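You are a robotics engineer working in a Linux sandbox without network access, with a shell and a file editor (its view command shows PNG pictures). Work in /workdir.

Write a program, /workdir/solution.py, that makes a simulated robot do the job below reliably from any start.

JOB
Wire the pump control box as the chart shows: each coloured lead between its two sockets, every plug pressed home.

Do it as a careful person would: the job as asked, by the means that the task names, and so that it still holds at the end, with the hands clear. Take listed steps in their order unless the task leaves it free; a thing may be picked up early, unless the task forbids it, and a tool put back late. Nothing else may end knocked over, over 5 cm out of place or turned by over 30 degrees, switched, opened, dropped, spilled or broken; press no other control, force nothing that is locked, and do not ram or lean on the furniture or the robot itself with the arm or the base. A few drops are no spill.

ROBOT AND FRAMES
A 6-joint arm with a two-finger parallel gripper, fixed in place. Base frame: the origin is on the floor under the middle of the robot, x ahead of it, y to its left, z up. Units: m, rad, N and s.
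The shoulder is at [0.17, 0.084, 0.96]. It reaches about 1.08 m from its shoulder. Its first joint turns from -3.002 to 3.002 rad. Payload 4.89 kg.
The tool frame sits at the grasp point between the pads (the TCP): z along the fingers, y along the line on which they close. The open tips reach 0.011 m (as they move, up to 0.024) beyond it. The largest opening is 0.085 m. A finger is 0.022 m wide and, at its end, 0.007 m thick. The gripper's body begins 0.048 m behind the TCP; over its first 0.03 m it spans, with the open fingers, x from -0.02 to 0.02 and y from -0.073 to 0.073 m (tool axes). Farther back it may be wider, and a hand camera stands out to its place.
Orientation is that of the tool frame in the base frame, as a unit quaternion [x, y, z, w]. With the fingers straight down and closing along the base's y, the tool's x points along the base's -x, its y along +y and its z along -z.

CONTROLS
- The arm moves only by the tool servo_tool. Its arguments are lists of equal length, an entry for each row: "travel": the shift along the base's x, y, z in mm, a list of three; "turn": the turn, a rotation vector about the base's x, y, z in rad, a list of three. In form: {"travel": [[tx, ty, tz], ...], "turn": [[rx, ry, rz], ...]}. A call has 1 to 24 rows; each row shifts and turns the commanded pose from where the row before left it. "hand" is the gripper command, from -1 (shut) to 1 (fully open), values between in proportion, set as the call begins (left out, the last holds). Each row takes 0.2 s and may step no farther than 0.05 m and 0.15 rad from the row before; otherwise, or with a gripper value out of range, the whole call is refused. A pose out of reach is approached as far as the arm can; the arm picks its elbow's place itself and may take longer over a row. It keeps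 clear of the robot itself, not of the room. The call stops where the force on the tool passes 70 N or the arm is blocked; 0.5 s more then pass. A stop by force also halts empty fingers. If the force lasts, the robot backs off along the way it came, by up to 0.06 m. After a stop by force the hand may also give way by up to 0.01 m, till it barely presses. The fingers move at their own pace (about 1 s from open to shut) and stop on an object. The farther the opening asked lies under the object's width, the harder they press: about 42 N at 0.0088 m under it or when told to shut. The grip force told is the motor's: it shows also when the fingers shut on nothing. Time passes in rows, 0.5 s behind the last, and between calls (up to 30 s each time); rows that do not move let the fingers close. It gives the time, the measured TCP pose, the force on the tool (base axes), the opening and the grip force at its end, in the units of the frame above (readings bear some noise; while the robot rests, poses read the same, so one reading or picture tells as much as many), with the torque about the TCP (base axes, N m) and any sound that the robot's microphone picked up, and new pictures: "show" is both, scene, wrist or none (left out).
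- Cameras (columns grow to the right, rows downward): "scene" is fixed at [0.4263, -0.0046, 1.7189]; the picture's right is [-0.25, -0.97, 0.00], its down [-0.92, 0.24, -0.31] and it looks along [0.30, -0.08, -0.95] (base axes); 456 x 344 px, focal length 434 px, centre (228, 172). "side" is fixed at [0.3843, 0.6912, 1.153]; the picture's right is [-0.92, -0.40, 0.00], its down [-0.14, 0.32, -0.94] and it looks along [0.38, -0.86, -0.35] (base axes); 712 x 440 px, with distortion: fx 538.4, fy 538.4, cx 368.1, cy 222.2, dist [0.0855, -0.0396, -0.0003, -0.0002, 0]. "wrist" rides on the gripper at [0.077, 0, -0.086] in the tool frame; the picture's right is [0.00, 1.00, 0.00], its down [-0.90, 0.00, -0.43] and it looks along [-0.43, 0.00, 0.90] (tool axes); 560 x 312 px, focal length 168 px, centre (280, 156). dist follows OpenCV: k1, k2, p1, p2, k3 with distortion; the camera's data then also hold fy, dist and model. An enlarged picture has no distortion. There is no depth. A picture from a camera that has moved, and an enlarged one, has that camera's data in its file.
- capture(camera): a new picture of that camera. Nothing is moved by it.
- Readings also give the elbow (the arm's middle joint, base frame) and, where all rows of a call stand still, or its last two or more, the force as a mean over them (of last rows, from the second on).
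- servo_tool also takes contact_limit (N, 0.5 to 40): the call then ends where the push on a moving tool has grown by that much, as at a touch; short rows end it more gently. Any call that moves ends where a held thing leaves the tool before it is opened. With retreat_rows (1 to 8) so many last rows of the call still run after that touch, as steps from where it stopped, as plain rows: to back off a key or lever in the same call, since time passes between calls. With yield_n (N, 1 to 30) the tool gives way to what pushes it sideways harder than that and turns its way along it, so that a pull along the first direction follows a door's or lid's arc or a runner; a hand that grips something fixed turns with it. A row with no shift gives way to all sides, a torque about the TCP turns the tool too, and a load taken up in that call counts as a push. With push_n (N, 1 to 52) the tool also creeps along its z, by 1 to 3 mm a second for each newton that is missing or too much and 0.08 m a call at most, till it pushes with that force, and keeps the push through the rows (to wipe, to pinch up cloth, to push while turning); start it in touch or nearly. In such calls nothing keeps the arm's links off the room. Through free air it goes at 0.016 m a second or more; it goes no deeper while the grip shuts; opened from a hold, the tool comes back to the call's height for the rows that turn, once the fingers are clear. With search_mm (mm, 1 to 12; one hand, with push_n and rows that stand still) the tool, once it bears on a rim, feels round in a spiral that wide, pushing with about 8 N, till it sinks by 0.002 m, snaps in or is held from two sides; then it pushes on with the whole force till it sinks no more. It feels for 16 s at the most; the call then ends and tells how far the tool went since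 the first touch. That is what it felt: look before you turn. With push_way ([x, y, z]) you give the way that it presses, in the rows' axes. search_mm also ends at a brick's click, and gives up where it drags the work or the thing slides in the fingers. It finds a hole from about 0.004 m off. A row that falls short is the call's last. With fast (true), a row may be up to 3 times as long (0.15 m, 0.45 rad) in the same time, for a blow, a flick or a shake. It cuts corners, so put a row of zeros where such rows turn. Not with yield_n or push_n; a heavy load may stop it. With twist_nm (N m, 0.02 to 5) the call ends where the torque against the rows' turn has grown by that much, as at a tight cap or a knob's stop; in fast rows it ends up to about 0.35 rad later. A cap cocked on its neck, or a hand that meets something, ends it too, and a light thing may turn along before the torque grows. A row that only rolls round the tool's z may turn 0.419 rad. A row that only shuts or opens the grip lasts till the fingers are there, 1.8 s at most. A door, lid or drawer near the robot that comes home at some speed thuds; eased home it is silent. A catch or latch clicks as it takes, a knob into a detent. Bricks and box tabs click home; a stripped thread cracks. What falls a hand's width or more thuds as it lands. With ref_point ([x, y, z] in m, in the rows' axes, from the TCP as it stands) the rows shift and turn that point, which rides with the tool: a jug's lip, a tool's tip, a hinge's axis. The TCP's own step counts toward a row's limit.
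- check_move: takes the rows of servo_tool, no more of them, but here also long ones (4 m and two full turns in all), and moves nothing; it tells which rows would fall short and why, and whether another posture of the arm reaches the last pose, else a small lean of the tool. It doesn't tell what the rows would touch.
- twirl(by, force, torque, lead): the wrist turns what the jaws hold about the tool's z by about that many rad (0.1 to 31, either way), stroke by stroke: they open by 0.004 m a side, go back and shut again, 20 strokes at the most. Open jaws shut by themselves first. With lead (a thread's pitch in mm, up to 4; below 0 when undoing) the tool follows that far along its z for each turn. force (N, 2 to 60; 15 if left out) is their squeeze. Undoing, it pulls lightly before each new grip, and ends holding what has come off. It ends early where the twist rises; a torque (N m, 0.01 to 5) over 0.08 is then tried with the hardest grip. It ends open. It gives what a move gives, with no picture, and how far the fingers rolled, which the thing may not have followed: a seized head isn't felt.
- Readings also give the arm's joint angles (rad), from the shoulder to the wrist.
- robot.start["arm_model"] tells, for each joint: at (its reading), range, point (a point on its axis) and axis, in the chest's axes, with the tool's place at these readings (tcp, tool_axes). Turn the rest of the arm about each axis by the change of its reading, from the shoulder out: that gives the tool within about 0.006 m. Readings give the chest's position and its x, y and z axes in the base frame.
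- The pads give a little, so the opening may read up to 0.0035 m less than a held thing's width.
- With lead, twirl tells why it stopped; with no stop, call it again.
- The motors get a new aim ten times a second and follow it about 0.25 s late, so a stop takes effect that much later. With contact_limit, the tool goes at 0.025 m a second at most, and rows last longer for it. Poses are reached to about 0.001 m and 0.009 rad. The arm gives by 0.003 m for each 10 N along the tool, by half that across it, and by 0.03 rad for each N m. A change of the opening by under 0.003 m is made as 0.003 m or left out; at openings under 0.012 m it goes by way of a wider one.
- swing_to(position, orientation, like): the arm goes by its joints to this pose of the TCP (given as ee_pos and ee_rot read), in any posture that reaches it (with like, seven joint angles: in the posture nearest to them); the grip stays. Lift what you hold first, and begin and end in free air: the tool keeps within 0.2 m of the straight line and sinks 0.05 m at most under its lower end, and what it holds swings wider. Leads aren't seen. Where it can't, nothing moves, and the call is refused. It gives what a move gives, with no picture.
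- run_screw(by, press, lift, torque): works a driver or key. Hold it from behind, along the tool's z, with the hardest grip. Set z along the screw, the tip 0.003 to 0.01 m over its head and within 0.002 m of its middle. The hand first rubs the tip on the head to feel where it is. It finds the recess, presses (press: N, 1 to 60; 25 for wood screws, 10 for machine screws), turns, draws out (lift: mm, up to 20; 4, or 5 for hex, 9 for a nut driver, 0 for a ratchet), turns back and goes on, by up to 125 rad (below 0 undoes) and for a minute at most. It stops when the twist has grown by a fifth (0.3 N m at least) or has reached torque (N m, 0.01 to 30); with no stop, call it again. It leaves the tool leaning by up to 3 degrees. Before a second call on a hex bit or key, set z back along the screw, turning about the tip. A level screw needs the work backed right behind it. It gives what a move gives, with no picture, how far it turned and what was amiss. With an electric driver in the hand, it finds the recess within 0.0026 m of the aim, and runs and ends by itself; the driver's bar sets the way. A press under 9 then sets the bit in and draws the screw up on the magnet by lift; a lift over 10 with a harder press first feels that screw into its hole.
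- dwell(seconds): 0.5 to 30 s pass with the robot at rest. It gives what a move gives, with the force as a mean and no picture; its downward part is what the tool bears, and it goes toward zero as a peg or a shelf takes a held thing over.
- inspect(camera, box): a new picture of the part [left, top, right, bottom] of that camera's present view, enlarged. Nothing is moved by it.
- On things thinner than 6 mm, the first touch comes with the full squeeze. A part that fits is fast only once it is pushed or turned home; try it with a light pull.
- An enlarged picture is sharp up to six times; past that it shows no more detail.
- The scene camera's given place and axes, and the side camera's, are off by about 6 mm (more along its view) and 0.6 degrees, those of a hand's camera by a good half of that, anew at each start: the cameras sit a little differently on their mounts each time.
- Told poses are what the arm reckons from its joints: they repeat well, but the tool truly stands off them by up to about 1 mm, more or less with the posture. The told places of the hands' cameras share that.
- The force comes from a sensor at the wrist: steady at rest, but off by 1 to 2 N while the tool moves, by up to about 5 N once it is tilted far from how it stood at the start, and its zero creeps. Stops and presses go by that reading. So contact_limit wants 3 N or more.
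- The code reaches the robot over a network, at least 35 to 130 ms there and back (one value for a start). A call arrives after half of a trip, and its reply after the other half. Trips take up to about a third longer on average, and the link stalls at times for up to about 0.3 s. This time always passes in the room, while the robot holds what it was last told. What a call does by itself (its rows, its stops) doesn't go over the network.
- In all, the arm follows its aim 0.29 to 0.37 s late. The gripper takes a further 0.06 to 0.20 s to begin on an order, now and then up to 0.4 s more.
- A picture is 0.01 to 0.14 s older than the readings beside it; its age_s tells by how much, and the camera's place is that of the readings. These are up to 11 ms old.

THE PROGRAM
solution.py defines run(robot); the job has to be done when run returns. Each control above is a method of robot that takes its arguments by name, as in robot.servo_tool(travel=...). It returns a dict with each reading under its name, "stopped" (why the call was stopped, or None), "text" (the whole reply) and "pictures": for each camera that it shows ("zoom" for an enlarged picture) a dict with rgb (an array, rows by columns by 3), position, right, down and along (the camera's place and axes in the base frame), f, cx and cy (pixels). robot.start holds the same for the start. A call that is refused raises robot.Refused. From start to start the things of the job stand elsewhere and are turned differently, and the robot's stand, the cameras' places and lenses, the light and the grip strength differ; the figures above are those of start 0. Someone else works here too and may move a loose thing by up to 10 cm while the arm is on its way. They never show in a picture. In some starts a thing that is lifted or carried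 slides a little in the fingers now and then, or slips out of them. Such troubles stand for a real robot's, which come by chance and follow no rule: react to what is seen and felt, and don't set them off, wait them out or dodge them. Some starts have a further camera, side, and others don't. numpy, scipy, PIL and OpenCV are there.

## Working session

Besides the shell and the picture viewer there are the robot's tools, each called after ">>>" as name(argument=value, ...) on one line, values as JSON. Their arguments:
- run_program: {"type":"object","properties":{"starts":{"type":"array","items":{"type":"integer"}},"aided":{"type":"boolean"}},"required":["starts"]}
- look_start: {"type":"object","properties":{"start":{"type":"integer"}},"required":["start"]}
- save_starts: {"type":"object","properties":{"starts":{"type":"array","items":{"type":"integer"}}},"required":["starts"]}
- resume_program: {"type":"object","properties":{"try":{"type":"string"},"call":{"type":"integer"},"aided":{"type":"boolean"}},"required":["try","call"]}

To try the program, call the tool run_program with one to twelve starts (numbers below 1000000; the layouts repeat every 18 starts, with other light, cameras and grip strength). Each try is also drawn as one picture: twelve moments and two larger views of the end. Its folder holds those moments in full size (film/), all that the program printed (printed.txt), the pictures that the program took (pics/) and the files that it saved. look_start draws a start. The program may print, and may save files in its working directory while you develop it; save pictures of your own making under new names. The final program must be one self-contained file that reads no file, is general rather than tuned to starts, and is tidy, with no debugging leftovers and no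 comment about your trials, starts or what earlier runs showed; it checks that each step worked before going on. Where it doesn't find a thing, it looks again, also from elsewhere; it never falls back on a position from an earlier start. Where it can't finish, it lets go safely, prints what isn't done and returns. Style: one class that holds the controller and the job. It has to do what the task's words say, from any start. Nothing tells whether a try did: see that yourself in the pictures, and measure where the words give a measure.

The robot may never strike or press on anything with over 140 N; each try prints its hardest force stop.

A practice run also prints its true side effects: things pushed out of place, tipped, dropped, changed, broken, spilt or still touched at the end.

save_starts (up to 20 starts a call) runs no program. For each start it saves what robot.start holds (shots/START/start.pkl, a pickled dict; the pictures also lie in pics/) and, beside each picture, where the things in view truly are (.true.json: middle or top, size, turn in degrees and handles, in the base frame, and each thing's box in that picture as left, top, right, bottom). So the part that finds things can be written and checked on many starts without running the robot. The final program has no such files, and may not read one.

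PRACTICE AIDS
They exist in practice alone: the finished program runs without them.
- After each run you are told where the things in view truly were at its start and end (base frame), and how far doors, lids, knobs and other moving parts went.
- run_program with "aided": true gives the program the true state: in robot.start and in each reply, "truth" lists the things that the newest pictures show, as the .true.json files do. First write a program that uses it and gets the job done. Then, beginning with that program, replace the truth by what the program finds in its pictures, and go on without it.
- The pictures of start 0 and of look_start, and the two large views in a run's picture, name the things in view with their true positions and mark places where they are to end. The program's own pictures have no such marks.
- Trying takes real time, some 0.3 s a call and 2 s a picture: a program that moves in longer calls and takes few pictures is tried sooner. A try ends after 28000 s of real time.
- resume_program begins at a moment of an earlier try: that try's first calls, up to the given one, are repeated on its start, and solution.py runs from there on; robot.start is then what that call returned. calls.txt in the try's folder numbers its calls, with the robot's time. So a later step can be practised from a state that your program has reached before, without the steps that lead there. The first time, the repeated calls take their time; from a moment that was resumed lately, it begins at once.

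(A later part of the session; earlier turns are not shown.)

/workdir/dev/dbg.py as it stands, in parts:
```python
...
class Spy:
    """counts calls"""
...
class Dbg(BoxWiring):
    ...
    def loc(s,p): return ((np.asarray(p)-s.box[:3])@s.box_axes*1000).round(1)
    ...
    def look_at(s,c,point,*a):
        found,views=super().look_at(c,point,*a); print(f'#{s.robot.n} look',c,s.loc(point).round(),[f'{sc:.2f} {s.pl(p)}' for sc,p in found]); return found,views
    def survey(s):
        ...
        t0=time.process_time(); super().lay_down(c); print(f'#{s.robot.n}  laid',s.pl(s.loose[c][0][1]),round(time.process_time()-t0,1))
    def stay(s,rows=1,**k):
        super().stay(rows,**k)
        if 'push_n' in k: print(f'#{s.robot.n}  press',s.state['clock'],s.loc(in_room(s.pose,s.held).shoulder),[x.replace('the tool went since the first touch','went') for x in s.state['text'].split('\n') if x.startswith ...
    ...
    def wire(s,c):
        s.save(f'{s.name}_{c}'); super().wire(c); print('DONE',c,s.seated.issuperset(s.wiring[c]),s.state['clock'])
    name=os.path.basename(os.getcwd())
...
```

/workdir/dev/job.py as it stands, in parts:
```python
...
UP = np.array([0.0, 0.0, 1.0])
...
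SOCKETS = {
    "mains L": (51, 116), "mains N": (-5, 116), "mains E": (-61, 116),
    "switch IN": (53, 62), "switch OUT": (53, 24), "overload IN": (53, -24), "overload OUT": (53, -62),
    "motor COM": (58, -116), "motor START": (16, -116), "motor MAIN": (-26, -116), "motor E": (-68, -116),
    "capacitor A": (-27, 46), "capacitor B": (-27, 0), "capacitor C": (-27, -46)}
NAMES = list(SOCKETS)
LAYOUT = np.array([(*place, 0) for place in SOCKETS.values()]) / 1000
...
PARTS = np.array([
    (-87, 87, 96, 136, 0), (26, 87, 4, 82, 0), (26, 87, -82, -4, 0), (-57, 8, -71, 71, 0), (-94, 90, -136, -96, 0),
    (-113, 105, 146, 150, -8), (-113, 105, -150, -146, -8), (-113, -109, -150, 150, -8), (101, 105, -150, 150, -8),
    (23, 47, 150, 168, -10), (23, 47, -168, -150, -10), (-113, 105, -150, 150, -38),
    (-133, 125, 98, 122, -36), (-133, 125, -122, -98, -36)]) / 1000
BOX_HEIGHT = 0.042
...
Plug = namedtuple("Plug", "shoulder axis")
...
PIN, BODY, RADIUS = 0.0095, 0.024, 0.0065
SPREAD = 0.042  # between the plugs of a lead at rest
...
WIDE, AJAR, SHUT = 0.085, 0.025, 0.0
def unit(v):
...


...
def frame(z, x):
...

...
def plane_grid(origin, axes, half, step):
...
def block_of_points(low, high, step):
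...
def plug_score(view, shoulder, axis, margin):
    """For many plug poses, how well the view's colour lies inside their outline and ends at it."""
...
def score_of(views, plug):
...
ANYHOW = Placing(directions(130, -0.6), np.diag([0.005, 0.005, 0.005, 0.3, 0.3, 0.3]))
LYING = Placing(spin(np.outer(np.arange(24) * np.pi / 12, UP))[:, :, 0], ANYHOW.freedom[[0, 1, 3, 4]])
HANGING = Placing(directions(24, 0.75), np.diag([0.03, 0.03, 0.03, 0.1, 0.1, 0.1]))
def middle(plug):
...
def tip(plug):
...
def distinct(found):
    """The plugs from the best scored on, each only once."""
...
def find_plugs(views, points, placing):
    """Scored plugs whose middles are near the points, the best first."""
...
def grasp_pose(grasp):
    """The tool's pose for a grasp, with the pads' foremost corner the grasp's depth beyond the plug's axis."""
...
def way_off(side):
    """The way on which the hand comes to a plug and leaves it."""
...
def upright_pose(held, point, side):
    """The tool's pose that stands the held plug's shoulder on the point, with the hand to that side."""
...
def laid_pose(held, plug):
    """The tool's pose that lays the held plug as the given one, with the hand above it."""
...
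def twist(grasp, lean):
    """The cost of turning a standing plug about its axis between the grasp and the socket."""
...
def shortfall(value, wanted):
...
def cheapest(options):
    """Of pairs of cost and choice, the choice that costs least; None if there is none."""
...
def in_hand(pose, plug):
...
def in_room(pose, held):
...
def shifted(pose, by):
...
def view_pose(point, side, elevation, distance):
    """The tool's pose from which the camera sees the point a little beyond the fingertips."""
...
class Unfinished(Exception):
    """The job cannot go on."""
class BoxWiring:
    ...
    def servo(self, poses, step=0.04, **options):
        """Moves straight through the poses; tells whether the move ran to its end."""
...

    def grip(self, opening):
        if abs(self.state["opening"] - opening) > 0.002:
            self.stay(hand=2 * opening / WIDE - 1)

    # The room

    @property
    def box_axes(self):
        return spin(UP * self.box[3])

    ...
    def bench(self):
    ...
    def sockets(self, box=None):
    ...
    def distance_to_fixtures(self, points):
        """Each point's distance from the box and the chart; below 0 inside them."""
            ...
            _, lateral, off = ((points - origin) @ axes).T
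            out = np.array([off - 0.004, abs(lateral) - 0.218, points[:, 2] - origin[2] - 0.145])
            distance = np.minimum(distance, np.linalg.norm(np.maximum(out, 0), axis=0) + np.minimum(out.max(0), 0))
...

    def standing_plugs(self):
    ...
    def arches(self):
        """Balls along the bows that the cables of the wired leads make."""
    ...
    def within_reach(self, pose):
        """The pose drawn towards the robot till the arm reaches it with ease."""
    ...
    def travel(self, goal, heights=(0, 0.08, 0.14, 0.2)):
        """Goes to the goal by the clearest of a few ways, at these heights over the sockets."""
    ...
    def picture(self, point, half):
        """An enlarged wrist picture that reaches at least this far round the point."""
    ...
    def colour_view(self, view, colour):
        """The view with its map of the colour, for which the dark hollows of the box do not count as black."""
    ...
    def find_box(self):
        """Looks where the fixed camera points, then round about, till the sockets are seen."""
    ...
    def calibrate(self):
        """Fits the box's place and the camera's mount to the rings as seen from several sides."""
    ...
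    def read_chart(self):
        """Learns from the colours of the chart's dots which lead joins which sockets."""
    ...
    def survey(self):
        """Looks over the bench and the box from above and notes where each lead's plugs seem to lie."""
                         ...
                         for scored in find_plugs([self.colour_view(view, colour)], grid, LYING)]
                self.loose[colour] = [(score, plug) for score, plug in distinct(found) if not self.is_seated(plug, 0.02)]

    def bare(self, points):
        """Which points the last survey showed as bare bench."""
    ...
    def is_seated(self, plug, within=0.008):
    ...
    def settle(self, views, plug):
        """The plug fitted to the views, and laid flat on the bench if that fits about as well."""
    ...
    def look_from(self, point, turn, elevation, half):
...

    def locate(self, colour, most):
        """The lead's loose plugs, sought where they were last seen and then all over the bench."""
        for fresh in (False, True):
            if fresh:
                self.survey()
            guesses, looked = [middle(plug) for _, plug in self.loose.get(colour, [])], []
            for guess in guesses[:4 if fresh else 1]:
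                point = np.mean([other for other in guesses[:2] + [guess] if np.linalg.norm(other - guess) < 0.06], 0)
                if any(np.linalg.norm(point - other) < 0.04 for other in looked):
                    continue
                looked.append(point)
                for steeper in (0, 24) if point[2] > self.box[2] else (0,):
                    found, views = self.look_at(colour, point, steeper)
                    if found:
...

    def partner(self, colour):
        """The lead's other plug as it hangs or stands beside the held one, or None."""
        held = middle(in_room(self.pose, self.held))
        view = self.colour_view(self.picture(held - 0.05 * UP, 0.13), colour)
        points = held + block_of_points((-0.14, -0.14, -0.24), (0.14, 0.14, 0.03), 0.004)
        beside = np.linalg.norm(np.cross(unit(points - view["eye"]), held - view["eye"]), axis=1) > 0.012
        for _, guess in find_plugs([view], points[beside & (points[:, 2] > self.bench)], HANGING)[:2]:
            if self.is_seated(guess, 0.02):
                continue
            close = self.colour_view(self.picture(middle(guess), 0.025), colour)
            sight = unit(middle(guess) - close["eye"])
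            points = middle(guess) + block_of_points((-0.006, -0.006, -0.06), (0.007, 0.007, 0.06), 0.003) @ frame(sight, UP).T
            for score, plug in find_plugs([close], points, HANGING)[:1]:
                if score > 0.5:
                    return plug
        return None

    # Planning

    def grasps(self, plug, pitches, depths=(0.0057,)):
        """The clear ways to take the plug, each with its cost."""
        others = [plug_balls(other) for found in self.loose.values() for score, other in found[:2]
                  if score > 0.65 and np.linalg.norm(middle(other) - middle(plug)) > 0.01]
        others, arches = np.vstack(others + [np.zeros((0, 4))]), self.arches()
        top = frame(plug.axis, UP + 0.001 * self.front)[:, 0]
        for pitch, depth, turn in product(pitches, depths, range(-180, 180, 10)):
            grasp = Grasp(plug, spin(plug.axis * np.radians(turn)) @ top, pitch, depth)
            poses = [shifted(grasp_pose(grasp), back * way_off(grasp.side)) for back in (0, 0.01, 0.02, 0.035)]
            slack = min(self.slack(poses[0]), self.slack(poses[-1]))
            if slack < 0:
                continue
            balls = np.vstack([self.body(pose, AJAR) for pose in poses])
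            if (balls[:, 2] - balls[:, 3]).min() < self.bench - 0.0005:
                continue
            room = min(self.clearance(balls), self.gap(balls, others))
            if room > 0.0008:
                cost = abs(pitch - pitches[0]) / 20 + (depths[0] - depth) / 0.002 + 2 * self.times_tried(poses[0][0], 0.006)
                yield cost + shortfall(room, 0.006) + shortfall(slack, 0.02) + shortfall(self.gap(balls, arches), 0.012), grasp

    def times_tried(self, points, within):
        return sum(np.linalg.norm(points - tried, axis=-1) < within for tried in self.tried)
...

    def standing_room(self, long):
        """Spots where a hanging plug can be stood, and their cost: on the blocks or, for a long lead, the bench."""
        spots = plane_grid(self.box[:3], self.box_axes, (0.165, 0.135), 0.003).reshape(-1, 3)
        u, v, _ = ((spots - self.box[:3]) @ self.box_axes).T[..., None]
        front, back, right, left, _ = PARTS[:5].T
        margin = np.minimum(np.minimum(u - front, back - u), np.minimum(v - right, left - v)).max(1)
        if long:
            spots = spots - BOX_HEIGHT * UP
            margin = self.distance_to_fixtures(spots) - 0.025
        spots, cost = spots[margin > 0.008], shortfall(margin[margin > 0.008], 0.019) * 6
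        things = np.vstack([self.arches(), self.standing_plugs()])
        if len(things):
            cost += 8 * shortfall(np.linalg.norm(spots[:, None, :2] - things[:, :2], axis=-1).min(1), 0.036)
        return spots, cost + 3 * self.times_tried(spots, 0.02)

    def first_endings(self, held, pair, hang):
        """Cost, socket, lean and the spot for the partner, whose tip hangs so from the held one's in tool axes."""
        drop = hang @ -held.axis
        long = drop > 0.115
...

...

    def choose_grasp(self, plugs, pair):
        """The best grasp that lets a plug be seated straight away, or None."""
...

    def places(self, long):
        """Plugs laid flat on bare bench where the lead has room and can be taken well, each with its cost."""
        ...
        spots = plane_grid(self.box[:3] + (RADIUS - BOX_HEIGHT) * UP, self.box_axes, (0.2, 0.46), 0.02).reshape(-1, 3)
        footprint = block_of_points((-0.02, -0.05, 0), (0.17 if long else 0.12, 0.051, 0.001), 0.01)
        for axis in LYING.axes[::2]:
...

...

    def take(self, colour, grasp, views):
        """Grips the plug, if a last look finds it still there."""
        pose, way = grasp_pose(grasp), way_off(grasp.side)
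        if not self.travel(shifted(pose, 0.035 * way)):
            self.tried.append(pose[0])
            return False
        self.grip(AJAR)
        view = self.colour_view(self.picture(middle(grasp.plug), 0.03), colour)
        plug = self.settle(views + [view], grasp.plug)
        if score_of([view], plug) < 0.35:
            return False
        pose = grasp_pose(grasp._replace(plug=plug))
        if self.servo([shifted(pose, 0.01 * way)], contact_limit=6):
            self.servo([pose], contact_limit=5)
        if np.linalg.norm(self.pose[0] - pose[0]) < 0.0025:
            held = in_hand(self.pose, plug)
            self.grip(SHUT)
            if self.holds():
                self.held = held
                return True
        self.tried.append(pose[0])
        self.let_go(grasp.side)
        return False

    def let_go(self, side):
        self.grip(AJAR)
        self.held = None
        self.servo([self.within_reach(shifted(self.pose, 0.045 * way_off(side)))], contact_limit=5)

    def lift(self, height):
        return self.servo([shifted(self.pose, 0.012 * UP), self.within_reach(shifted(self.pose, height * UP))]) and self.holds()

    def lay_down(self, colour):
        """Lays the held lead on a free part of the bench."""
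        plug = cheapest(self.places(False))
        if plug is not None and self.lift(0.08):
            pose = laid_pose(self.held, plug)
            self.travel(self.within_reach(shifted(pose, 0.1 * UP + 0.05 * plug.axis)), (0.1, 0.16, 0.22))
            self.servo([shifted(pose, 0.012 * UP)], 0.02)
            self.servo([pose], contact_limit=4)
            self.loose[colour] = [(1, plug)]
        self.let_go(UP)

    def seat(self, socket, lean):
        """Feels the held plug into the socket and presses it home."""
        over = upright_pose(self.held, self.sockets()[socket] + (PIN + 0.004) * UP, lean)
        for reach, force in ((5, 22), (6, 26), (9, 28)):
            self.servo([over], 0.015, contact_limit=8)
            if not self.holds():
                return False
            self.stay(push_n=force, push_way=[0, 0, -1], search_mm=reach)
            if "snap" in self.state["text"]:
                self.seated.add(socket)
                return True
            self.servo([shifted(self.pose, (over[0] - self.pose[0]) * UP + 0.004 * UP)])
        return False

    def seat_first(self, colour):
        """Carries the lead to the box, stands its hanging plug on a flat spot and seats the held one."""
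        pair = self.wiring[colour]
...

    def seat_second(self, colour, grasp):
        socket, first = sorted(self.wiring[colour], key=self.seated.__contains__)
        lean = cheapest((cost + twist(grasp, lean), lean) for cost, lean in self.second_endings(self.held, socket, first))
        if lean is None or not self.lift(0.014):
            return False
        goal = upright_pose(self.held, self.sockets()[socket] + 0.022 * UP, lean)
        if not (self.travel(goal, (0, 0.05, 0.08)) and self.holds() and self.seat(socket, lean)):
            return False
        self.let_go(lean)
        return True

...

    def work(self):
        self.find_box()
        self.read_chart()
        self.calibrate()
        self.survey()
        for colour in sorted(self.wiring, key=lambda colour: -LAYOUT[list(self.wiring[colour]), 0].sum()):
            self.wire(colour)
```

```bash
cd /workdir; cp dev/job.py dev/job_v1.py; cat > /tmp/ed.py <<'E'
import re
src=open('/workdir/dev/job.py').read()
def method(name,new):
    global src
    m=re.search(r'^    def %s\(.*?(?=^    def |^    @|^    # [A-Z]|^def |\Z)'%name,src,re.S|re.M)
    assert m,name
    src=src[:m.start()]+(new.strip('\n')+'\n\n' if new.strip() else '')+src[m.end():]
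def rep(a,b):
    global src
    assert src.count(a)==1,(a,src.count(a))
    src=src.replace(a,b)
def save(): open('/workdir/dev/job.py','w').write(src.rstrip('\n')+'\n')
E
cat > /tmp/e1.py <<'E'
exec(open('/tmp/ed.py').read())
method('grip','''
    def grip(self, opening):
        if abs(self.state["opening"] - opening) > 0.002:
            self.stay(hand=2 * opening / WIDE - 1)

    def let_hang(self):
        """Waits for a carried lead to stop swinging."""
        self.state = self.robot.dwell(seconds=3)
''')
method('stay','''
    def stay(self, **options):
        self.state = self.robot.servo_tool(travel=[[0, 0, 0]], turn=[[0, 0, 0]], **options)
''')
rep('out = np.array([off - 0.004, abs(lateral) - 0.218, points[:, 2] - origin[2] - 0.145])','out = np.array([off - 0.01, abs(lateral) - 0.222, points[:, 2] - origin[2] - 0.15])')
method('is_seated','''
    def by_seated(self, points, within):
        """Which points lie at a plug that is already home."""
        offsets = points[..., None, :] - self.sockets()[list(self.seated)]
        return np.any((np.hypot(offsets[..., 0], offsets[..., 1]) < within) & (abs(offsets[..., 2] - 0.02) < 0.025), -1)
''')
rep('''self.loose[colour] = [(score, plug) for score, plug in distinct(found) if not self.is_seated(plug, 0.02)]''',
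    '''self.loose[colour] = [scored for scored in distinct(found) if not self.by_seated(middle(scored[1]), 0.02)]''')
method('look_at','''
    def look_at(self, colour, point, elevations):
        """The loose plugs of the colour round the point, and the views from two sides that show them."""
        turn = 26 if (self.pose[0] - point) @ self.box_axes[:, 1] < 0 else -26
        views = [self.colour_view(self.look_from(point, sign * turn, elevation, 0.07), colour)
                 for sign, elevation in zip((1, -1), elevations)]

        def free(points):
            inside = (self.distance_to_fixtures(points) < 0.003) | (points[:, 2] < self.bench + 0.003)
            return ~inside & ~self.by_seated(points, 0.01)

        points = block_of_points((-0.08, -0.08, RADIUS), (0.08, 0.08, 0.1), 0.003) + [*point[:2], self.bench]
        plugs = [self.settle(views, plug) for score, plug in find_plugs(views, points[free(points)], ANYHOW) if score > 0.35]
        found = distinct([(score_of(views, plug) - 0.12 * self.times_tried(middle(plug), 0.004), plug)
                          for plug in plugs if free(middle(plug)[None])])
        return [(score, plug) for score, plug in found if score > max(0.45, found[0][0] - 0.25)], views

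    def searches(self, colour):
        """Points to look at, and from which heights: where the lead was last seen, then all over the bench."""
        for fresh in (False, True):
            if fresh:
                self.survey()
            guesses, looked = [middle(plug) for _, plug in self.loose.get(colour, [])], []
            for guess in guesses[:4 if fresh else 1]:
                point = np.mean([other for other in guesses[:2] + [guess] if np.linalg.norm(other - guess) < 0.06], 0)
                if all(np.linalg.norm(point - other) > 0.04 for other in looked):
                    looked.append(point)
                    over_box = [(70, 55), (38, 26)] if fresh else [(22, 13), (62, 45)]
                    for elevations in over_box if self.over_box(point) else [(70, 50)]:
                        yield point, elevations
''')
method('locate','''
    def locate(self, colour, most):
        """The lead's loose plugs and the views that show them best."""
        best, shown_in = [], []
        for point, elevations in self.searches(colour):
            found, views = self.look_at(colour, point, elevations)
            if found and (not best or found[0][0] > best[0][0]):
                best, shown_in = found[:most], views
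                if best[0][0] > 0.65:
                    break
        self.loose[colour] = best
        return [plug for _, plug in best], shown_in
''')
method('partner','''
    def partner(self, colour):
        """The lead's other plug as it hangs from the held one, or None."""
        held, drop = middle(in_room(self.pose, self.held)), self.drop(colour)
        around = held + block_of_points((-0.14, -0.14, -drop - 0.07), (0.14, 0.14, 0.02), 0.004)
        for half in (0.09, 0.2):
            self.let_hang()
            view = self.colour_view(self.picture(held - drop * UP - 0.03 * self.front, half), colour)
            beside = np.linalg.norm(np.cross(unit(around - view["eye"]), held - view["eye"]), axis=1) > 0.012
            found = []
            for _, guess in find_plugs([view], around[beside], HANGING)[:3]:
                close = self.colour_view(self.picture(middle(guess), 0.03), colour)
                sight = middle(guess) - close["eye"]
                ray = block_of_points((-0.04, -0.04, 0.6), (0.041, 0.041, 1.4), 0.016) * np.linalg.norm(sight)
                found += find_plugs([close], close["eye"] + ray @ frame(sight, UP).T, HANGING)[:1]
                if found and found[-1][0] > 0.9:
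                    break
            for score, plug in distinct(found)[:1]:
                if score > 0.6:
                    return plug
        return None

    def is_home(self, views, colour, socket):
        """Whether the views show a plug of the colour in the socket with no gap under it."""
        rises = np.arange(0, 0.012, 0.001)[:, None] * UP
        scores = np.mean([plug_score(self.colour_view(view, colour), self.sockets()[socket] + rises, UP + 0 * rises, 0.0012)
                          for view in views], 0)
        return scores.max() > 0.4 and rises[np.argmax(scores), 2] < 0.0025

    def check(self):
        """Looks at the wiring; a socket whose plug is not home counts as empty again."""
        views = [self.look_from(self.box[:3], turn, elevation, 0.09) for turn, elevation in ((30, 40), (0, 50), (-30, 40))]
        for colour, pair in self.wiring.items():
            for socket in self.seated.intersection(pair):
                if not self.is_home(views, colour, socket):
                    point = self.sockets()[socket]
                    if not self.is_home([self.look_from(point, turn, 50, 0.04) for turn in (-45, 10, 45)], colour, socket):
                        self.free_socket(colour, socket)

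    def free_socket(self, colour, socket):
        self.seated.remove(socket)
        self.loose[colour] = [(0, Plug(self.sockets()[socket], UP))]
''')
rep('''    # Planning

''','''    # Planning

    def drop(self, colour):
        """About how far a lead's plug hangs below the held one; a lead is the longer the wider its span."""
        a, b = LAYOUT[list(self.wiring[colour])]
        return 1.25 * np.linalg.norm(a - b) - 0.04

''')
rep('''2 * self.times_tried(poses[0][0], 0.006)''','''2 * self.times_tried(poses[0][0], 0.004)''')
method('standing_room','''
    def standing_room(self, long):
        """Spots where a hanging plug can be stood, and their cost: on the blocks or, for a long lead, the bench."""
        spots = plane_grid(self.box[:3], self.box_axes, (0.21, 0.27), 0.003).reshape(-1, 3)
        if long:
            spots = spots[::3] - BOX_HEIGHT * UP
            margin = (self.distance_to_fixtures(spots) - 0.02) / 2
            taken = np.mean([~self.bare(spots + 0.04 * way) for way in LYING.axes[::3]], 0)
        else:
            u, v, _ = ((spots - self.box[:3]) @ self.box_axes).T[..., None]
            front, back, right, left, _ = PARTS[:5].T
            margin, taken = np.minimum(np.minimum(u - front, back - u), np.minimum(v - right, left - v)).max(1), 0
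        spots, cost = spots[margin > 0.008], (6 * shortfall(margin, 0.022) + 12 * taken)[margin > 0.008]
        things = np.vstack([self.arches(), self.standing_plugs()])
        if len(things):
            cost += 8 * shortfall(np.linalg.norm(spots[:, None, :2] - things[:, :2], axis=-1).min(1), 0.036)
        return spots, cost + 3 * self.times_tried(spots, 0.02)
''')
method('first_endings','''
    def first_endings(self, held, colour, hang):
        """Cost, socket, lean and the spot for the partner, whose tip hangs so from the held one's in tool axes."""
        pair, drop = self.wiring[colour], self.drop(colour)
        long = drop > 0.15
        spots, room = self.standing_room(long)
        for socket, target in (pair, pair[::-1]):
            offsets = (spots - self.sockets()[socket]) * [1, 1, 0]
            apart = np.linalg.norm(offsets, axis=1)
            usual = room + np.linalg.norm(spots - self.sockets()[target], axis=1) / 0.06 + 8 * shortfall(apart, SPREAD)
            for cost, lean, R in self.insertions(socket, held):
                if long:
                    strain = (apart - 0.6 * drop) / 0.03
                else:
                    strain = np.linalg.norm(offsets - SPREAD * np.sign(hang[1]) * R[:, 1], axis=1) / (0.018 + 0.3 * drop)
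                costs = usual + strain ** 2 + 6 * np.maximum(0, unit(offsets) @ lean + 0.3 * long)
                yield cost + 0.5 * costs.min(), socket, lean, spots[np.argmin(costs)]
''')
method('choose_grasp','''
    def choose_grasp(self, colour, plugs):
        """The best grasp that lets a plug be seated straight away, or None."""
        options, endings = [], {}
        socket, first = sorted(self.wiring[colour], key=self.seated.__contains__)
        for plug in plugs:
            for cost, grasp in self.grasps(plug, (35, 45)):
                pose = grasp_pose(grasp)
                hand = np.sign(sum((other.shoulder - plug.shoulder) @ pose[1][:, 1] for other in plugs))
                kind, held = (grasp.pitch, hand), in_hand(pose, plug)
                if kind not in endings and first in self.seated:
                    endings[kind] = list(self.second_endings(held, socket, first))
                elif kind not in endings:
                    endings[kind] = [(end[0], end[2]) for end in self.first_endings(held, colour, (0, hand, 0))]
                options += [(cost + ending + twist(grasp, lean), grasp) for ending, lean in endings[kind]]
        return cheapest(options)
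''')
rep('def places(self, long):','def places(self, drop):')
rep('(0.17 if long else 0.12, 0.051, 0.001)','(0.11 + 0.3 * drop, 0.051, 0.001)')
method('take','''
    def take(self, colour, grasp, views):
        """Grips the plug, if a last look finds it still there."""
        pose, way = grasp_pose(grasp), way_off(grasp.side)
        if self.travel(shifted(pose, 0.035 * way)):
            self.grip(AJAR)
            view = self.colour_view(self.picture(middle(grasp.plug), 0.03), colour)
            plug = self.settle(views + [view], grasp.plug)
            if score_of([view], plug) > 0.35 and self.close_on(grasp._replace(plug=plug)):
                return True
        self.tried += [pose[0], middle(grasp.plug)]
        return False

    def close_on(self, grasp):
        pose = grasp_pose(grasp)
        if self.servo([shifted(pose, 0.01 * way_off(grasp.side))], contact_limit=6):
            self.servo([pose], contact_limit=5)
        if np.linalg.norm(self.pose[0] - pose[0]) < 0.0025:
            self.held = in_hand(self.pose, grasp.plug)
            self.grip(SHUT)
            if self.holds():
                return True
        self.let_go(grasp.side)
        return False
''')
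method('let_go','''
    def let_go(self, side):
        """Opens and backs off to that side; a cable that catches is stripped off along the fingers."""
        self.grip(AJAR)
        self.held = None
        for _ in range(3):
            if self.servo([self.within_reach(shifted(self.pose, 0.045 * way_off(side)))], contact_limit=5):
                return
            back = self.pose[0] - 0.01 * way_off(side), self.pose[1]
            self.servo([back, shifted(back, -0.03 * back[1][:, 2])], contact_limit=5)

    def put_down(self):
        """Lowers what is still held till it rests on something, and lets go."""
        if self.holds():
            self.servo([shifted(self.pose, (self.bench - self.pose[0][2]) * UP)], contact_limit=4)
        self.let_go(unit(-self.pose[1][:, 2] * [1, 1, 0.1]))
''')
method('lay_down','''
    def lay_down(self, colour):
        """Lays the held lead on a free part of the bench."""
        drop = self.drop(colour)
        plug = cheapest(self.places(drop))
        if plug is not None and self.lift(0.08):
            pose = laid_pose(self.held, plug)
            above = self.within_reach(shifted(pose, (drop + 0.07) * UP + (0.04 + 0.4 * drop) * plug.axis))
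            if self.travel(above, drop + np.array([0.07, 0.13, 0.19])) and self.servo([shifted(pose, 0.012 * UP)], 0.02):
                self.loose[colour] = [(1, plug)]
        self.put_down()
''')
method('seat','''
    def seat(self, socket, lean):
        """Feels the held plug into the socket, presses it home and lets go of it there."""
        over = upright_pose(self.held, self.sockets()[socket] + (PIN + 0.004) * UP, lean)
        for reach, force in ((5, 22), (7, 26), (11, 28)):
            self.servo([over], 0.015, contact_limit=8)
            if not self.holds():
                return False
            self.stay(push_n=force, push_way=[0, 0, -1], search_mm=reach)
            if "snap" in self.state["text"]:
                self.seated.add(socket)
                self.let_go(lean)
                return True
            self.servo([shifted(self.pose, (over[0] - self.pose[0]) * UP + 0.004 * UP)])
        return False
''')
method('seat_first','''
    def carry_to_box(self, colour):
        """Brings the held lead before the box, high enough to hang free."""
        height = self.drop(colour) + 0.12
        point = self.sockets()[list(self.wiring[colour])].mean(0)
        point += (0.15 - (point - self.box[:3]) @ self.front) * self.front + height * UP
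        return self.lift(0.07) and self.travel(upright_pose(self.held, point, self.front), (height, height + 0.05))

    def seat_first(self, colour):
        """Stands the lead's hanging plug on a flat spot, where it can be taken next, and seats the held one."""
        partner = self.partner(colour)
        hang = -0.02 * self.front - self.drop(colour) * UP
        if partner is not None:
            hang = tip(partner) - tip(in_room(self.pose, self.held))
        hang = hang @ self.pose[1]
        ending = cheapest((cost, rest) for cost, *rest in self.first_endings(self.held, colour, hang))
        if ending is None or not self.holds():
            return False
        socket, lean, spot = ending
        over = upright_pose(self.held, self.sockets()[socket] + 0.022 * UP, lean)
        touching = upright_pose(self.held, spot - over[1] @ hang + PIN * UP, lean)
        if not self.travel(shifted(touching, (self.pose[0] - touching[0]) * UP), (0,)):
            return False
        self.let_hang()
        self.tried.append(spot)
        self.loose[colour] = [(0, Plug(spot + PIN * UP, UP))]
        landing = shifted(touching, max(-0.01, over[0][2] - 0.004 - touching[0][2]) * UP)
        return self.servo([landing], 0.015) and self.travel(over, (0,)) and self.seat(socket, lean)
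''')
method('seat_second','''
    def seat_second(self, colour, grasp):
        socket, first = sorted(self.wiring[colour], key=self.seated.__contains__)
        lean = cheapest((cost + twist(grasp, lean), lean) for cost, lean in self.second_endings(self.held, socket, first))
        if lean is None or not self.lift(0.014):
            return False
        self.loose[colour] = [(0, Plug(self.sockets()[socket], UP))]
        over = upright_pose(self.held, self.sockets()[socket] + 0.022 * UP, lean)
        return self.travel(over, (0, 0.05, 0.08)) and self.seat(socket, lean)
''')
method('wire','''
    def advance(self, colour):
        """One step with a lead: seats a plug or else lays the lead where that can be done."""
        seated = self.seated.intersection(self.wiring[colour])
        plugs, views = self.locate(colour, 2 - len(seated))
        grasp = self.choose_grasp(colour, plugs)
        if seated:
            if grasp is None:
                self.free_socket(colour, seated.pop())
            elif self.take(colour, grasp, views) and not self.seat_second(colour, grasp):
                self.put_down()
            return
        steep = (option for plug in plugs for option in self.grasps(plug, (75, 90, 60, 105, 120), (0.0057, 0.003)))
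        ready, grasp = grasp is not None, grasp or cheapest(steep)
        if grasp is not None and self.take(colour, grasp, views):
            if not (ready and self.carry_to_box(colour) and self.seat_first(colour)):
                self.lay_down(colour) if self.holds() else self.put_down()

    def is_wired(self, colour):
        return self.seated.issuperset(self.wiring[colour])

    def wire(self, colour):
        self.tried = []
        for _ in range(8):
            if not self.is_wired(colour):
                self.advance(colour)
        if self.is_wired(colour):
            self.loose.pop(colour, None)
''')
method('work','''
    def work(self):
        """Wires the leads from the back of the box to its front, so that the hand has a free way to each."""
        self.find_box()
        self.read_chart()
        self.calibrate()
        self.survey()
        for _ in range(3):
            for colour in sorted(self.wiring, key=lambda colour: -LAYOUT[list(self.wiring[colour]), 0].sum()):
                self.wire(colour)
            self.check()
            if len(self.seated) == len(SOCKETS):
                return
        raise Unfinished("no plug is home in " + ", ".join(name for i, name in enumerate(SOCKETS) if i not in self.seated))

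    def withdraw(self):
        """Lets go of anything held and takes the hand well clear of the box."""
        if self.held is not None:
            self.put_down()
        if self.box is not None:
            self.travel(self.within_reach(view_pose(self.box[:3], self.front, 55, 0.36)))

    def run(self):
        try:
            self.work()
            print("All leads are wired as the chart shows.")
        except (Unfinished, self.robot.Refused) as trouble:
            print(f"Not done: {trouble}.")
        self.withdraw()


def run(robot):
    BoxWiring(robot).run()
''')
save()
E
python3 /tmp/e1.py && python3 - <<'E'
import re
p='/workdir/dev/dbg.py'; s=open(p).read()
s=s.replace("def stay(s,rows=1,**k):\n        super().stay(rows,**k)","def stay(s,**k):\n        super().stay(**k)")
s=s.replace("""s.save(f'{s.name}_{c}'); super().wire(c); print('DONE',c,s.seated.issuperset(s.wiring[c]),s.state['clock'])""",
"""if s.is_wired(c): return
        s.save(f'{s.name}_{c}'); super().wire(c); print('DONE',c,s.is_wired(c),s.state['clock'])
    def is_home(s,views,c,k):
        rises = np.arange(-0.002, 0.012, 0.001)[:, None] * UP
        sc=np.array([plug_score(s.colour_view(v,c),s.sockets()[k]+rises,UP+0*rises,0.0012) for v in views]); r=super().is_home(views,c,k)
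        s.homes.append(f'{c[:3]}:{sc.mean(0).max():.2f}@{sc.mean(0).argmax()-2}'+('' if r else '!')); return r
    def check(s):
        s.save(f'{s.name}_check'); s.homes=[]; super().check(); print(f'#{s.robot.n} CHECK',' '.join(s.homes))
    def free_socket(s,c,k):
        print(f'#{s.robot.n} FREE',c,NAMES[k]); super().free_socket(c,k)
    def put_down(s):
        super().put_down(); s.rep('put down')
    def run(s):
        import io,contextlib
        class Tee(io.StringIO):
            pass
        f=open('log.txt','w',buffering=1)
        with contextlib.redirect_stdout(f): super().run()
        f.close(); L=open('log.txt').read().split('\\n')
        print(f"looks {sum(' look ' in l for l in L)} surveys {sum(' survey ' in l for l in L)} presses {sum(' press ' in l for l in L)} laid {sum(' laid ' in l for l in L)} take-fails {sum('take False' in l for l in L)} no-partner {sum('partner None' in l for l in L)} freed {sum(' FREE ' in l for l in L)} servo {sum('servo err' in l for l in L)} travel {sum('travel failed' in l for l in L)}")
        print(*[l for l in L if 'CHECK' in l or l.startswith(('All','Not'))],sep='\\n')""")
s=s.replace("print(f'#{s.robot.n} look',c,s.loc(point).round(),","print(f'#{s.robot.n} look',c,s.loc(point).round(),*a,")
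open(p,'w').write(s)
E
cat > solution.py <<'E'
import sys; sys.path.insert(0,'/workdir/dev')
from dbg import *
def run(robot):
    Dbg(Spy(robot)).run()
E
python3 -m pyflakes dev/job.py; python3 -c "import sys; sys.path.insert(0,'dev'); import dbg"
```

```text
python3.13: No module named pyflakes
```

>>> run_program(starts=[0,2])

```text
start 0: the program ran to its end; ended at 1800 s after 1027 calls; force stops 0; side effects: none; picture: runs/016_start0/film.png
truly, at the start (base frame, m): brown lead middle [0.816, 0.166, 0.743]; brown plug middle [0.842, 0.107, 0.746], turned 4.0 degrees; brown plug middle [0.8, 0.104, 0.746], turned 4.0 degrees; red lead middle [0.722, 0.175, 0.743]; red plug middle [0.755, 0.122, 0.746], turned 16.0 degrees; red plug middle [0.715, 0.111, 0.746], turned 16.0 degrees; blue lead middle [0.69, 0.262, 0.743]; blue plug middle [0.695, 0.196, 0.746], turned -14.0 degrees; blue plug middle [0.654, 0.206, 0.746], turned -14.0 degrees; green lead middle [0.593, 0.189, 0.742]; green plug middle [0.58, 0.094, 0.746], turned -20.0 degrees; green plug middle [0.541, 0.109, 0.746], turned -20.0 degrees; black lead middle [0.827, -0.346, 0.743]; black plug middle [0.865, -0.294, 0.746], turned -17.0 degrees; black plug middle [0.825, -0.282, 0.746], turned -17.0 degrees; orange lead middle [0.71, -0.372, 0.743]
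truly, at the end (base frame, m): brown lead middle [0.775, 0.02, 0.854]; brown plug middle [0.772, -0.007, 0.794], turned -142.0 degrees; brown plug middle [0.771, 0.046, 0.794], turned -157.0 degrees; red lead middle [0.776, -0.073, 0.854]; red plug middle [0.773, -0.094, 0.794], turned -157.0 degrees; red plug middle [0.773, -0.046, 0.794], turned -158.0 degrees; blue lead middle [0.708, 0.012, 0.855]; blue plug middle [0.693, -0.024, 0.794], turned -159.0 degrees; blue plug middle [0.715, 0.046, 0.794], turned -173.0 degrees; green lead middle [0.666, -0.07, 0.827]; green plug middle [0.652, -0.186, 0.794], turned -123.0 degrees; green plug middle [0.659, 0.045, 0.794], turned 92.0 degrees; black lead middle [0.777, -0.162, 0.833]; black plug middle [0.774, -0.132, 0.796], turned 20.0 degrees; black plug middle [0.798, -0.123, 0.792], turned -19.0 degrees; orange lead middle [0.738, -0.137, 0.812]
looks 100 surveys 20 presses 21 laid 1 take-fails 9 no-partner 0 freed 9 servo 17 travel 0
#376 CHECK bro:0.69@0 bro:0.72@1 red:0.73@1 red:0.74@1 ora:0.78@1 ora:0.78@1 gre:0.62@1 gre:0.51@1 blu:0.74@0 blu:0.93@0 bla:0.33@-2! bla:0.54@-1 bla:0.13@1! bla:0.12@1!
#770 CHECK bro:0.71@1 bro:0.71@1 red:0.78@1 red:0.84@1 ora:0.56@2 ora:0.85@1 gre:0.00@-2! gre:0.00@-2! gre:0.00@-2! gre:0.05@9! blu:0.94@0 blu:0.98@0 pur:0.63@0
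#1026 CHECK bro:0.74@0 bro:0.70@1 red:0.73@1 red:0.80@1 ora:0.61@2 ora:0.67@0 gre:0.57@1 gre:0.51@0 blu:0.89@0 blu:0.76@0 pur:0.46@0 pur:0.74@-1
Not done: no plug is home in overload OUT, motor COM.

start 2: the program ran to its end; ended at 2028 s after 1159 calls; force stops 0; side effects: none; picture: runs/016_start2/film.png
truly, at the start (base frame, m): brown lead middle [0.939, 0.424, 0.743]; brown plug middle [0.956, 0.362, 0.746], turned -4.0 degrees; brown plug middle [0.914, 0.365, 0.746], turned -3.0 degrees; red lead middle [0.829, 0.444, 0.743]; red plug middle [0.822, 0.38, 0.746], turned -25.0 degrees; red plug middle [0.785, 0.398, 0.746], turned -24.0 degrees; blue lead middle [0.75, 0.367, 0.743]; blue plug middle [0.756, 0.301, 0.746], turned -13.0 degrees; blue plug middle [0.715, 0.311, 0.746], turned -13.0 degrees; green lead middle [0.559, 0.447, 0.742]; green plug middle [0.606, 0.364, 0.746], turned 16.0 degrees; green plug middle [0.565, 0.352, 0.746], turned 16.0 degrees; black lead middle [0.854, -0.203, 0.743]; black plug middle [0.838, -0.142, 0.746], turned 34.0 degrees; black plug middle [0.803, -0.165, 0.746], turned 33.0 degrees; orange lead middle [0.766, -0.152, 0.743]
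truly, at the end (base frame, m): brown lead middle [0.826, 0.219, 0.854]; brown plug middle [0.823, 0.192, 0.794], turned -138.0 degrees; brown plug middle [0.821, 0.246, 0.794], turned -157.0 degrees; red lead middle [0.827, 0.13, 0.854]; red plug middle [0.823, 0.106, 0.794], turned -157.0 degrees; red plug middle [0.823, 0.154, 0.794], turned -157.0 degrees; blue lead middle [0.761, 0.209, 0.855]; blue plug middle [0.743, 0.176, 0.794], turned -157.0 degrees; blue plug middle [0.766, 0.245, 0.794], turned -173.0 degrees; green lead middle [0.73, 0.13, 0.839]; green plug middle [0.701, 0.014, 0.797], turned -86.0 degrees; green plug middle [0.709, 0.246, 0.794], turned 145.0 degrees; black lead middle [0.668, -0.162, 0.757]; black plug middle [0.712, -0.197, 0.748], turned -135.0 degrees; black plug middle [0.694, -0.122, 0.75], turned 139.0 degrees; orange lead middle [0.791, 0.063, 0.834]
looks 120 surveys 16 presses 20 laid 6 take-fails 14 no-partner 0 freed 9 servo 30 travel 3
#470 CHECK bro:0.58@0 bro:0.98@0 red:0.73@0 red:0.73@0 ora:0.79@0 ora:0.81@0 gre:0.58@0 gre:0.51@0 blu:0.77@0 blu:0.93@0 bla:0.11@10! bla:0.14@1! bla:0.41@0
#868 CHECK bro:0.58@0 bro:0.98@0 red:0.78@0 red:0.76@0 ora:0.77@1 ora:0.84@1 gre:0.00@-2! gre:0.00@-2! gre:0.47@2 blu:0.96@0 blu:1.00@0 pur:0.64@1 pur:0.99@0
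#1158 CHECK bro:0.54@1 bro:0.76@0 red:0.68@0 red:0.65@0 ora:0.63@1 ora:0.71@0 gre:0.58@0 gre:0.43@3! gre:0.94@3! blu:0.81@0 blu:1.00@0 pur:0.84@1 pur:0.99@0
Not done: no plug is home in overload OUT, motor COM, motor E.
```

```bash
cd /workdir; head -110 runs/016_start0/log.txt | cut -c1-230
```

```text
#21 survey brown:0.99,0.98,0.68 red:0.98,0.95,0.55 orange:0.96,0.95,0.50 green:1.00,1.00,0.57 blue:0.98,0.95,0.43 purple:0.99,0.99,0.56 black:0.82,0.76,0.53
== 016_start0_black call 21
#25 look black [ 118. -217.  -36.] (70, 50) ['0.82 (108 -201 -36|-0.30 -0.96 0.00)', '0.79 (148 -214 -36|-0.30 -0.95 0.00)']
#31  take True [ 108. -201.  -36.] 35 -17 0.0057 0.012
#38  partner (array([ 27.,  37., -12.]), array([-0.84, -0.18,  0.52])) []
  seat motor COM 0 spot [ 60. -60.   0.]
#44  press 71.6 [  58.4 -115.8    0.9] ['went: [-0.001, 0.0005, -0.0082]', 'heard: snap']
#50 look black [ 60. -60.  22.] (22, 13) ['0.66 (45 -70 9|0.32 -0.02 0.95)', '0.48 (114 -105 -5|0.10 0.03 0.99)']
#55  take True [ 45. -70.   9.] 35 -4 0.0057 0.012
  seat overload OUT 0 spot [ 60. -60.   0.]
#59  press 98.5 [ 53.4 -61.6  -0.1] ['went: [-0.0009, 0.0005, -0.0083]', 'heard: snap']
DONE black True 102.2
== 016_start0_red call 61
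#65 look red [  8. 185. -36.] (70, 50) ['1.00 (-2 169 -36|-0.28 0.96 0.00)', '1.00 (38 181 -36|-0.28 0.96 0.00)']
#70  take True [ 38. 181. -36.] 35 16 0.0057 0.012
#75  partner (array([  7.,  24., -23.]), array([-0.22,  0.18,  0.96])) []
  seat overload IN 0 spot [54. 27.  0.]
#81  press 142.7 [ 53.4 -23.7   0.5] ['went: [-0.0008, -0.0001, -0.0078]', 'heard: snap']
#87 look red [54. 27. 22.] (22, 13) ['1.00 (58 24 10|-0.11 -0.10 0.99)']
#92  take True [58. 24. 10.] 35 3 0.0057 0.012
  seat switch OUT 0 spot [54. 27.  0.]
#96  press 165.8 [53.4 24.7  0.1] ['went: [-0.0008, 0.0, -0.0077]', 'heard: snap']
DONE red True 169.4
== 016_start0_brown call 98
#102 look brown [108. 177. -36.] (70, 50) ['0.96 (81 162 -36|-0.08 1.00 0.00)', '0.91 (123 165 -36|-0.09 1.00 0.00)']
#107  take True [ 81. 162. -36.] 35 5 0.0057 0.012
#112  partner (array([ 10., -31., -29.]), array([-0.18, -0.13,  0.97])) []
  seat mains L 0 spot [51. 60.  0.]
#118  press 209.4 [ 51.3 116.3  -0.2] ['went: [-0.0012, 0.0003, -0.008]', 'heard: snap']
#124 look brown [51. 60. 22.] (22, 13) ['1.00 (59 56 10|-0.00 0.23 0.97)']
#129  take True [59. 56. 10.] 35 -9 0.0057 0.0127
  seat switch IN 0 spot [51. 60.  0.]
#133  press 238.3 [54.  62.6 -0.4] ['went: [-0.0009, 0.0013, -0.0082]', 'heard: snap']
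DONE brown True 242.1
== 016_start0_orange call 135
#139 look orange [ -23. -238.  -36.] (70, 50) ['0.99 (-54 -236 -36|0.32 -0.95 0.00)', '0.98 (-14 -222 -36|0.32 -0.95 0.00)']
#144  take True [ -54. -236.  -36.] 35 18 0.0057 0.012
#149  partner (array([ 26.,  30., -46.]), array([-0.09,  0.11,  0.99])) []
  seat motor START 30 spot [-15. -48.   0.]
#155  press 284.7 [  16.  -115.6    1.3] ['went: [-0.0013, -0.0003, -0.0078]', 'heard: snap']
#161 look orange [-15. -48.  22.] (22, 13) ['0.94 (-15 -52 9|0.54 -0.09 0.84)']
#166  take True [-15. -52.   9.] 35 2 0.0057 0.012
  seat capacitor C 0 spot [-15. -48.   0.]
#170  press 310.3 [-26.5 -45.4   0.4] ['went: [-0.0009, 0.0003, -0.0076]', 'heard: snap']
DONE orange True 314.1
== 016_start0_blue call 172
#176 look blue [-39. 270. -36.] (70, 50) ['1.00 (-29 255 -36|0.24 0.97 0.00)', '1.00 (-69 265 -36|0.23 0.97 0.00)']
#181  take True [-69. 265. -36.] 35 -14 0.0057 0.012
#186  partner (array([ -4., -26., -28.]), array([ 0.49, -0.36,  0.79])) []
  seat mains N -15 spot [-21.  48.   0.]
#192  press 355.5 [ -5.2 116.4  -0.3] ['went: [-0.001, 0.0008, -0.0081]', 'heard: snap']
#198 look blue [-21.  48.  22.] (22, 13) ['1.00 (-10 51 9|-0.03 0.28 0.96)']
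#203  take True [-10.  51.   9.] 35 -4 0.0057 0.012
  seat capacitor A 0 spot [-21.  48.   0.]
#207  press 380.1 [-26.5  46.4  -0.4] ['went: [-0.0011, 0.0003, -0.0078]', 'heard: snap']
DONE blue True 384.0
== 016_start0_purple call 209
#213 look purple [-164. -216.  -36.] (70, 50) ['1.00 (-192 -203 -36|-0.02 -1.00 0.00)', '1.00 (-150 -203 -36|-0.01 -1.00 0.00)']
#218  take True [-192. -203.  -36.] 35 -1 0.0057 0.012
#223  partner (array([  53.,   -3., -115.]), array([-0.1 , -0.22,  0.97])) []
  seat capacitor B 0 spot [ -27. -117.    0.]
#229  press 425.1 [-26.3   0.7   0.9] ['went: [-0.0007, 0.0, -0.0079]', 'heard: snap']
#235 look purple [ -27. -117.   22.] (22, 13) ['0.88 (-15 -93 5|0.72 0.62 0.33)']
#242    servo err 34.1 t=450.7 at=[ -3.4 -80.8  42.8] F=[0.0, 1.4, -3.4] T=[-0.16, 0.2, 0.03] open=0.0253 stop=stopped in row 2: the force on the tool changed by as much as was asked; the commanded pose now lies on the row's line,
#243    servo err 19.7 t=452.6 at=[  2.1 -76.2  42.2] F=[-0.2, 0.4, -3.3] T=[-0.03, 0.18, -0.03] open=0.0253 stop=stopped in row 2: the force on the tool changed by as much as was asked; the commanded pose now lies on the row's li
#244    servo err 43.5 t=453.7 at=[  1.5 -77.7  43.4] F=[-1.1, 0.6, -4.3] T=[-0.01, 0.17, -0.01] open=0.0253 stop=stopped in row 1: the force on the tool changed by as much as was asked; the commanded pose now lies on the row's li
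#245    servo err 22.4 t=455.5 at=[  5.3 -72.8  40.4] F=[-0.6, 0.9, -3.6] T=[-0.08, 0.14, 0.01] open=0.0253 stop=stopped in row 2: the force on the tool changed by as much as was asked; the commanded pose now lies on the row's lin
#246    servo err 43.9 t=456.6 at=[  4.8 -74.1  41.3] F=[-0.3, 0.9, -4.2] T=[-0.07, 0.25, -0.02] open=0.0253 stop=stopped in row 1: the force on the tool changed by as much as was asked; the commanded pose now lies on the row's li
#247    servo err 23.4 t=458.3 at=[  9.1 -70.4  37.3] F=[-0.3, 0.9, -3.0] T=[-0.12, 0.13, -0.01] open=0.0253 stop=stopped in row 2: the force on the tool changed by as much as was asked; the commanded pose now lies on the row's li
#247  take False [-15. -93.   5.] 45 41 0.0057 0.0253
#248    servo err 1.2 t=463.2 at=[-112.3  -32.5  120.3] F=[-2.3, -1.1, 0.6] T=[0.08, -0.14, 0.22] open=0.0253 stop=None ['heard: pop']
#251 look purple [ -6. -85.   9.] (22, 13) []
#255 look purple [ -6. -85.   9.] (62, 45) ['0.81 (-30 -90 -30|0.86 0.36 0.37)']
#255 FREE purple capacitor B
#259 look purple [-27.  -0.  12.] (22, 13) ['1.00 (-27 -0 0|0.00 0.00 1.00)']
#264  take True [-27.  -0.   0.] 35 -1 0.0057 0.012
#265    servo err 0.5 t=485.6 at=[-27.3   0.1  70.3] F=[-1.4, -0.6, -0.1] T=[0.04, -0.14, 0.0] open=0.012 stop=None ['heard: pop']
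#269  partner (array([  45.,   -3., -118.]), array([-0.06, -0.19,  0.98])) []
  seat capacitor B 0 spot [ -48. -117.    0.]
#275  press 507.7 [-26.5   0.3   0.3] ['went: [-0.0013, 0.0003, -0.008]', 'heard: snap']
#281 look purple [ -48. -117.   22.] (22, 13) ['0.84 (-35 -92 2|0.66 0.75 0.06)']
#281 FREE purple capacitor B
#285 look purple [-27.  -0.  12.] (22, 13) ['0.99 (-27 0 0|-0.02 -0.00 1.00)', '0.93 (-37 -91 3|0.73 0.68 0.02)']
#290  take True [-27.   0.   0.] 35 0 0.0057 0.012
#291    servo err 1.4 t=530.5 at=[-26.1  -0.7  70.2] F=[-0.9, -1.2, 0.1] T=[0.14, -0.1, 0.06] open=0.012 stop=None ['heard: pop']
#295  partner (array([  45.,   -3., -124.]), array([-0.04, -0.2 ,  0.98])) []
  seat capacitor B 0 spot [ -27. -117.    0.]
#301  press 551.7 [-26.3   0.7   0.1] ['went: [-0.0012, 0.0003, -0.0077]', 'heard: snap']
#307 look purple [ -27. -117.   22.] (22, 13) ['0.72 (-15 -94 4|0.68 0.67 0.30)', '0.55 (-5 -84 8|0.75 0.54 0.37)']
#311    servo err 2.9 t=569.4 at=[  6.8 -84.1  29.5] F=[-0.2, 1.8, 0.6] T=[-0.21, 0.03, 0.15] open=0.0249 stop=stopped in row 1: the force on the tool changed by as much as was asked; the commanded pose now lies on the row's line,
#312  take False [-15. -94.   4.] 35 96 0.0057 0.0249
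#316 look purple [ -7. -86.   7.] (22, 13) []
#320 look purple [ -7. -86.   7.] (62, 45) ['0.85 (-28 -90 -29|0.76 0.36 0.54)']
#320 FREE purple capacitor B
DONE purple False 584.9
== 016_start0_green call 320
#324 look green [-153.  170.  -36.] (70, 50) ['0.99 (-184 168 -36|0.35 0.94 0.00)', '0.99 (-145 153 -36|0.35 0.94 0.00)']
#329  take True [-184.  168.  -36.] 35 -20 0.0057 0.012
#335  partner (array([  49.,   19., -221.]), array([-0.03,  0.08,  1.  ])) []
  seat mains E -90 spot [-189.   60.  -42.]
#341  press 634.2 [-61.1 115.9   0.1] ['went: [0.0003, 0.0015, -0.0081]', 'heard: snap']
#347 look green [-189.   60.  -20.] (70, 50) ['0.99 (-192 49 -36|0.89 0.14 0.43)']
#352  take True [-192.   49.  -36.] 35 50 0.0057 0.0127
  seat motor E 75 spot [-189.   60.  -42.]
#356  press 661.0 [ -67.4 -115.2    0.4] ['went: [-0.0004, -0.0012, -0.0083]', 'heard: snap']
DONE green True 664.7
== 016_start0_check call 358
#376 FREE black motor COM
#376 CHECK bro:0.69@0 bro:0.72@1 red:0.73@1 red:0.74@1 ora:0.78@1 ora:0.78@1 gre:0.62@1 gre:0.51@1 blu:0.74@0 blu:0.93@0 bla:0.33@-2! bla:0.54@-1 bla:0.13@1! bla:0.12@1!
== 016_start0_black call 376
```

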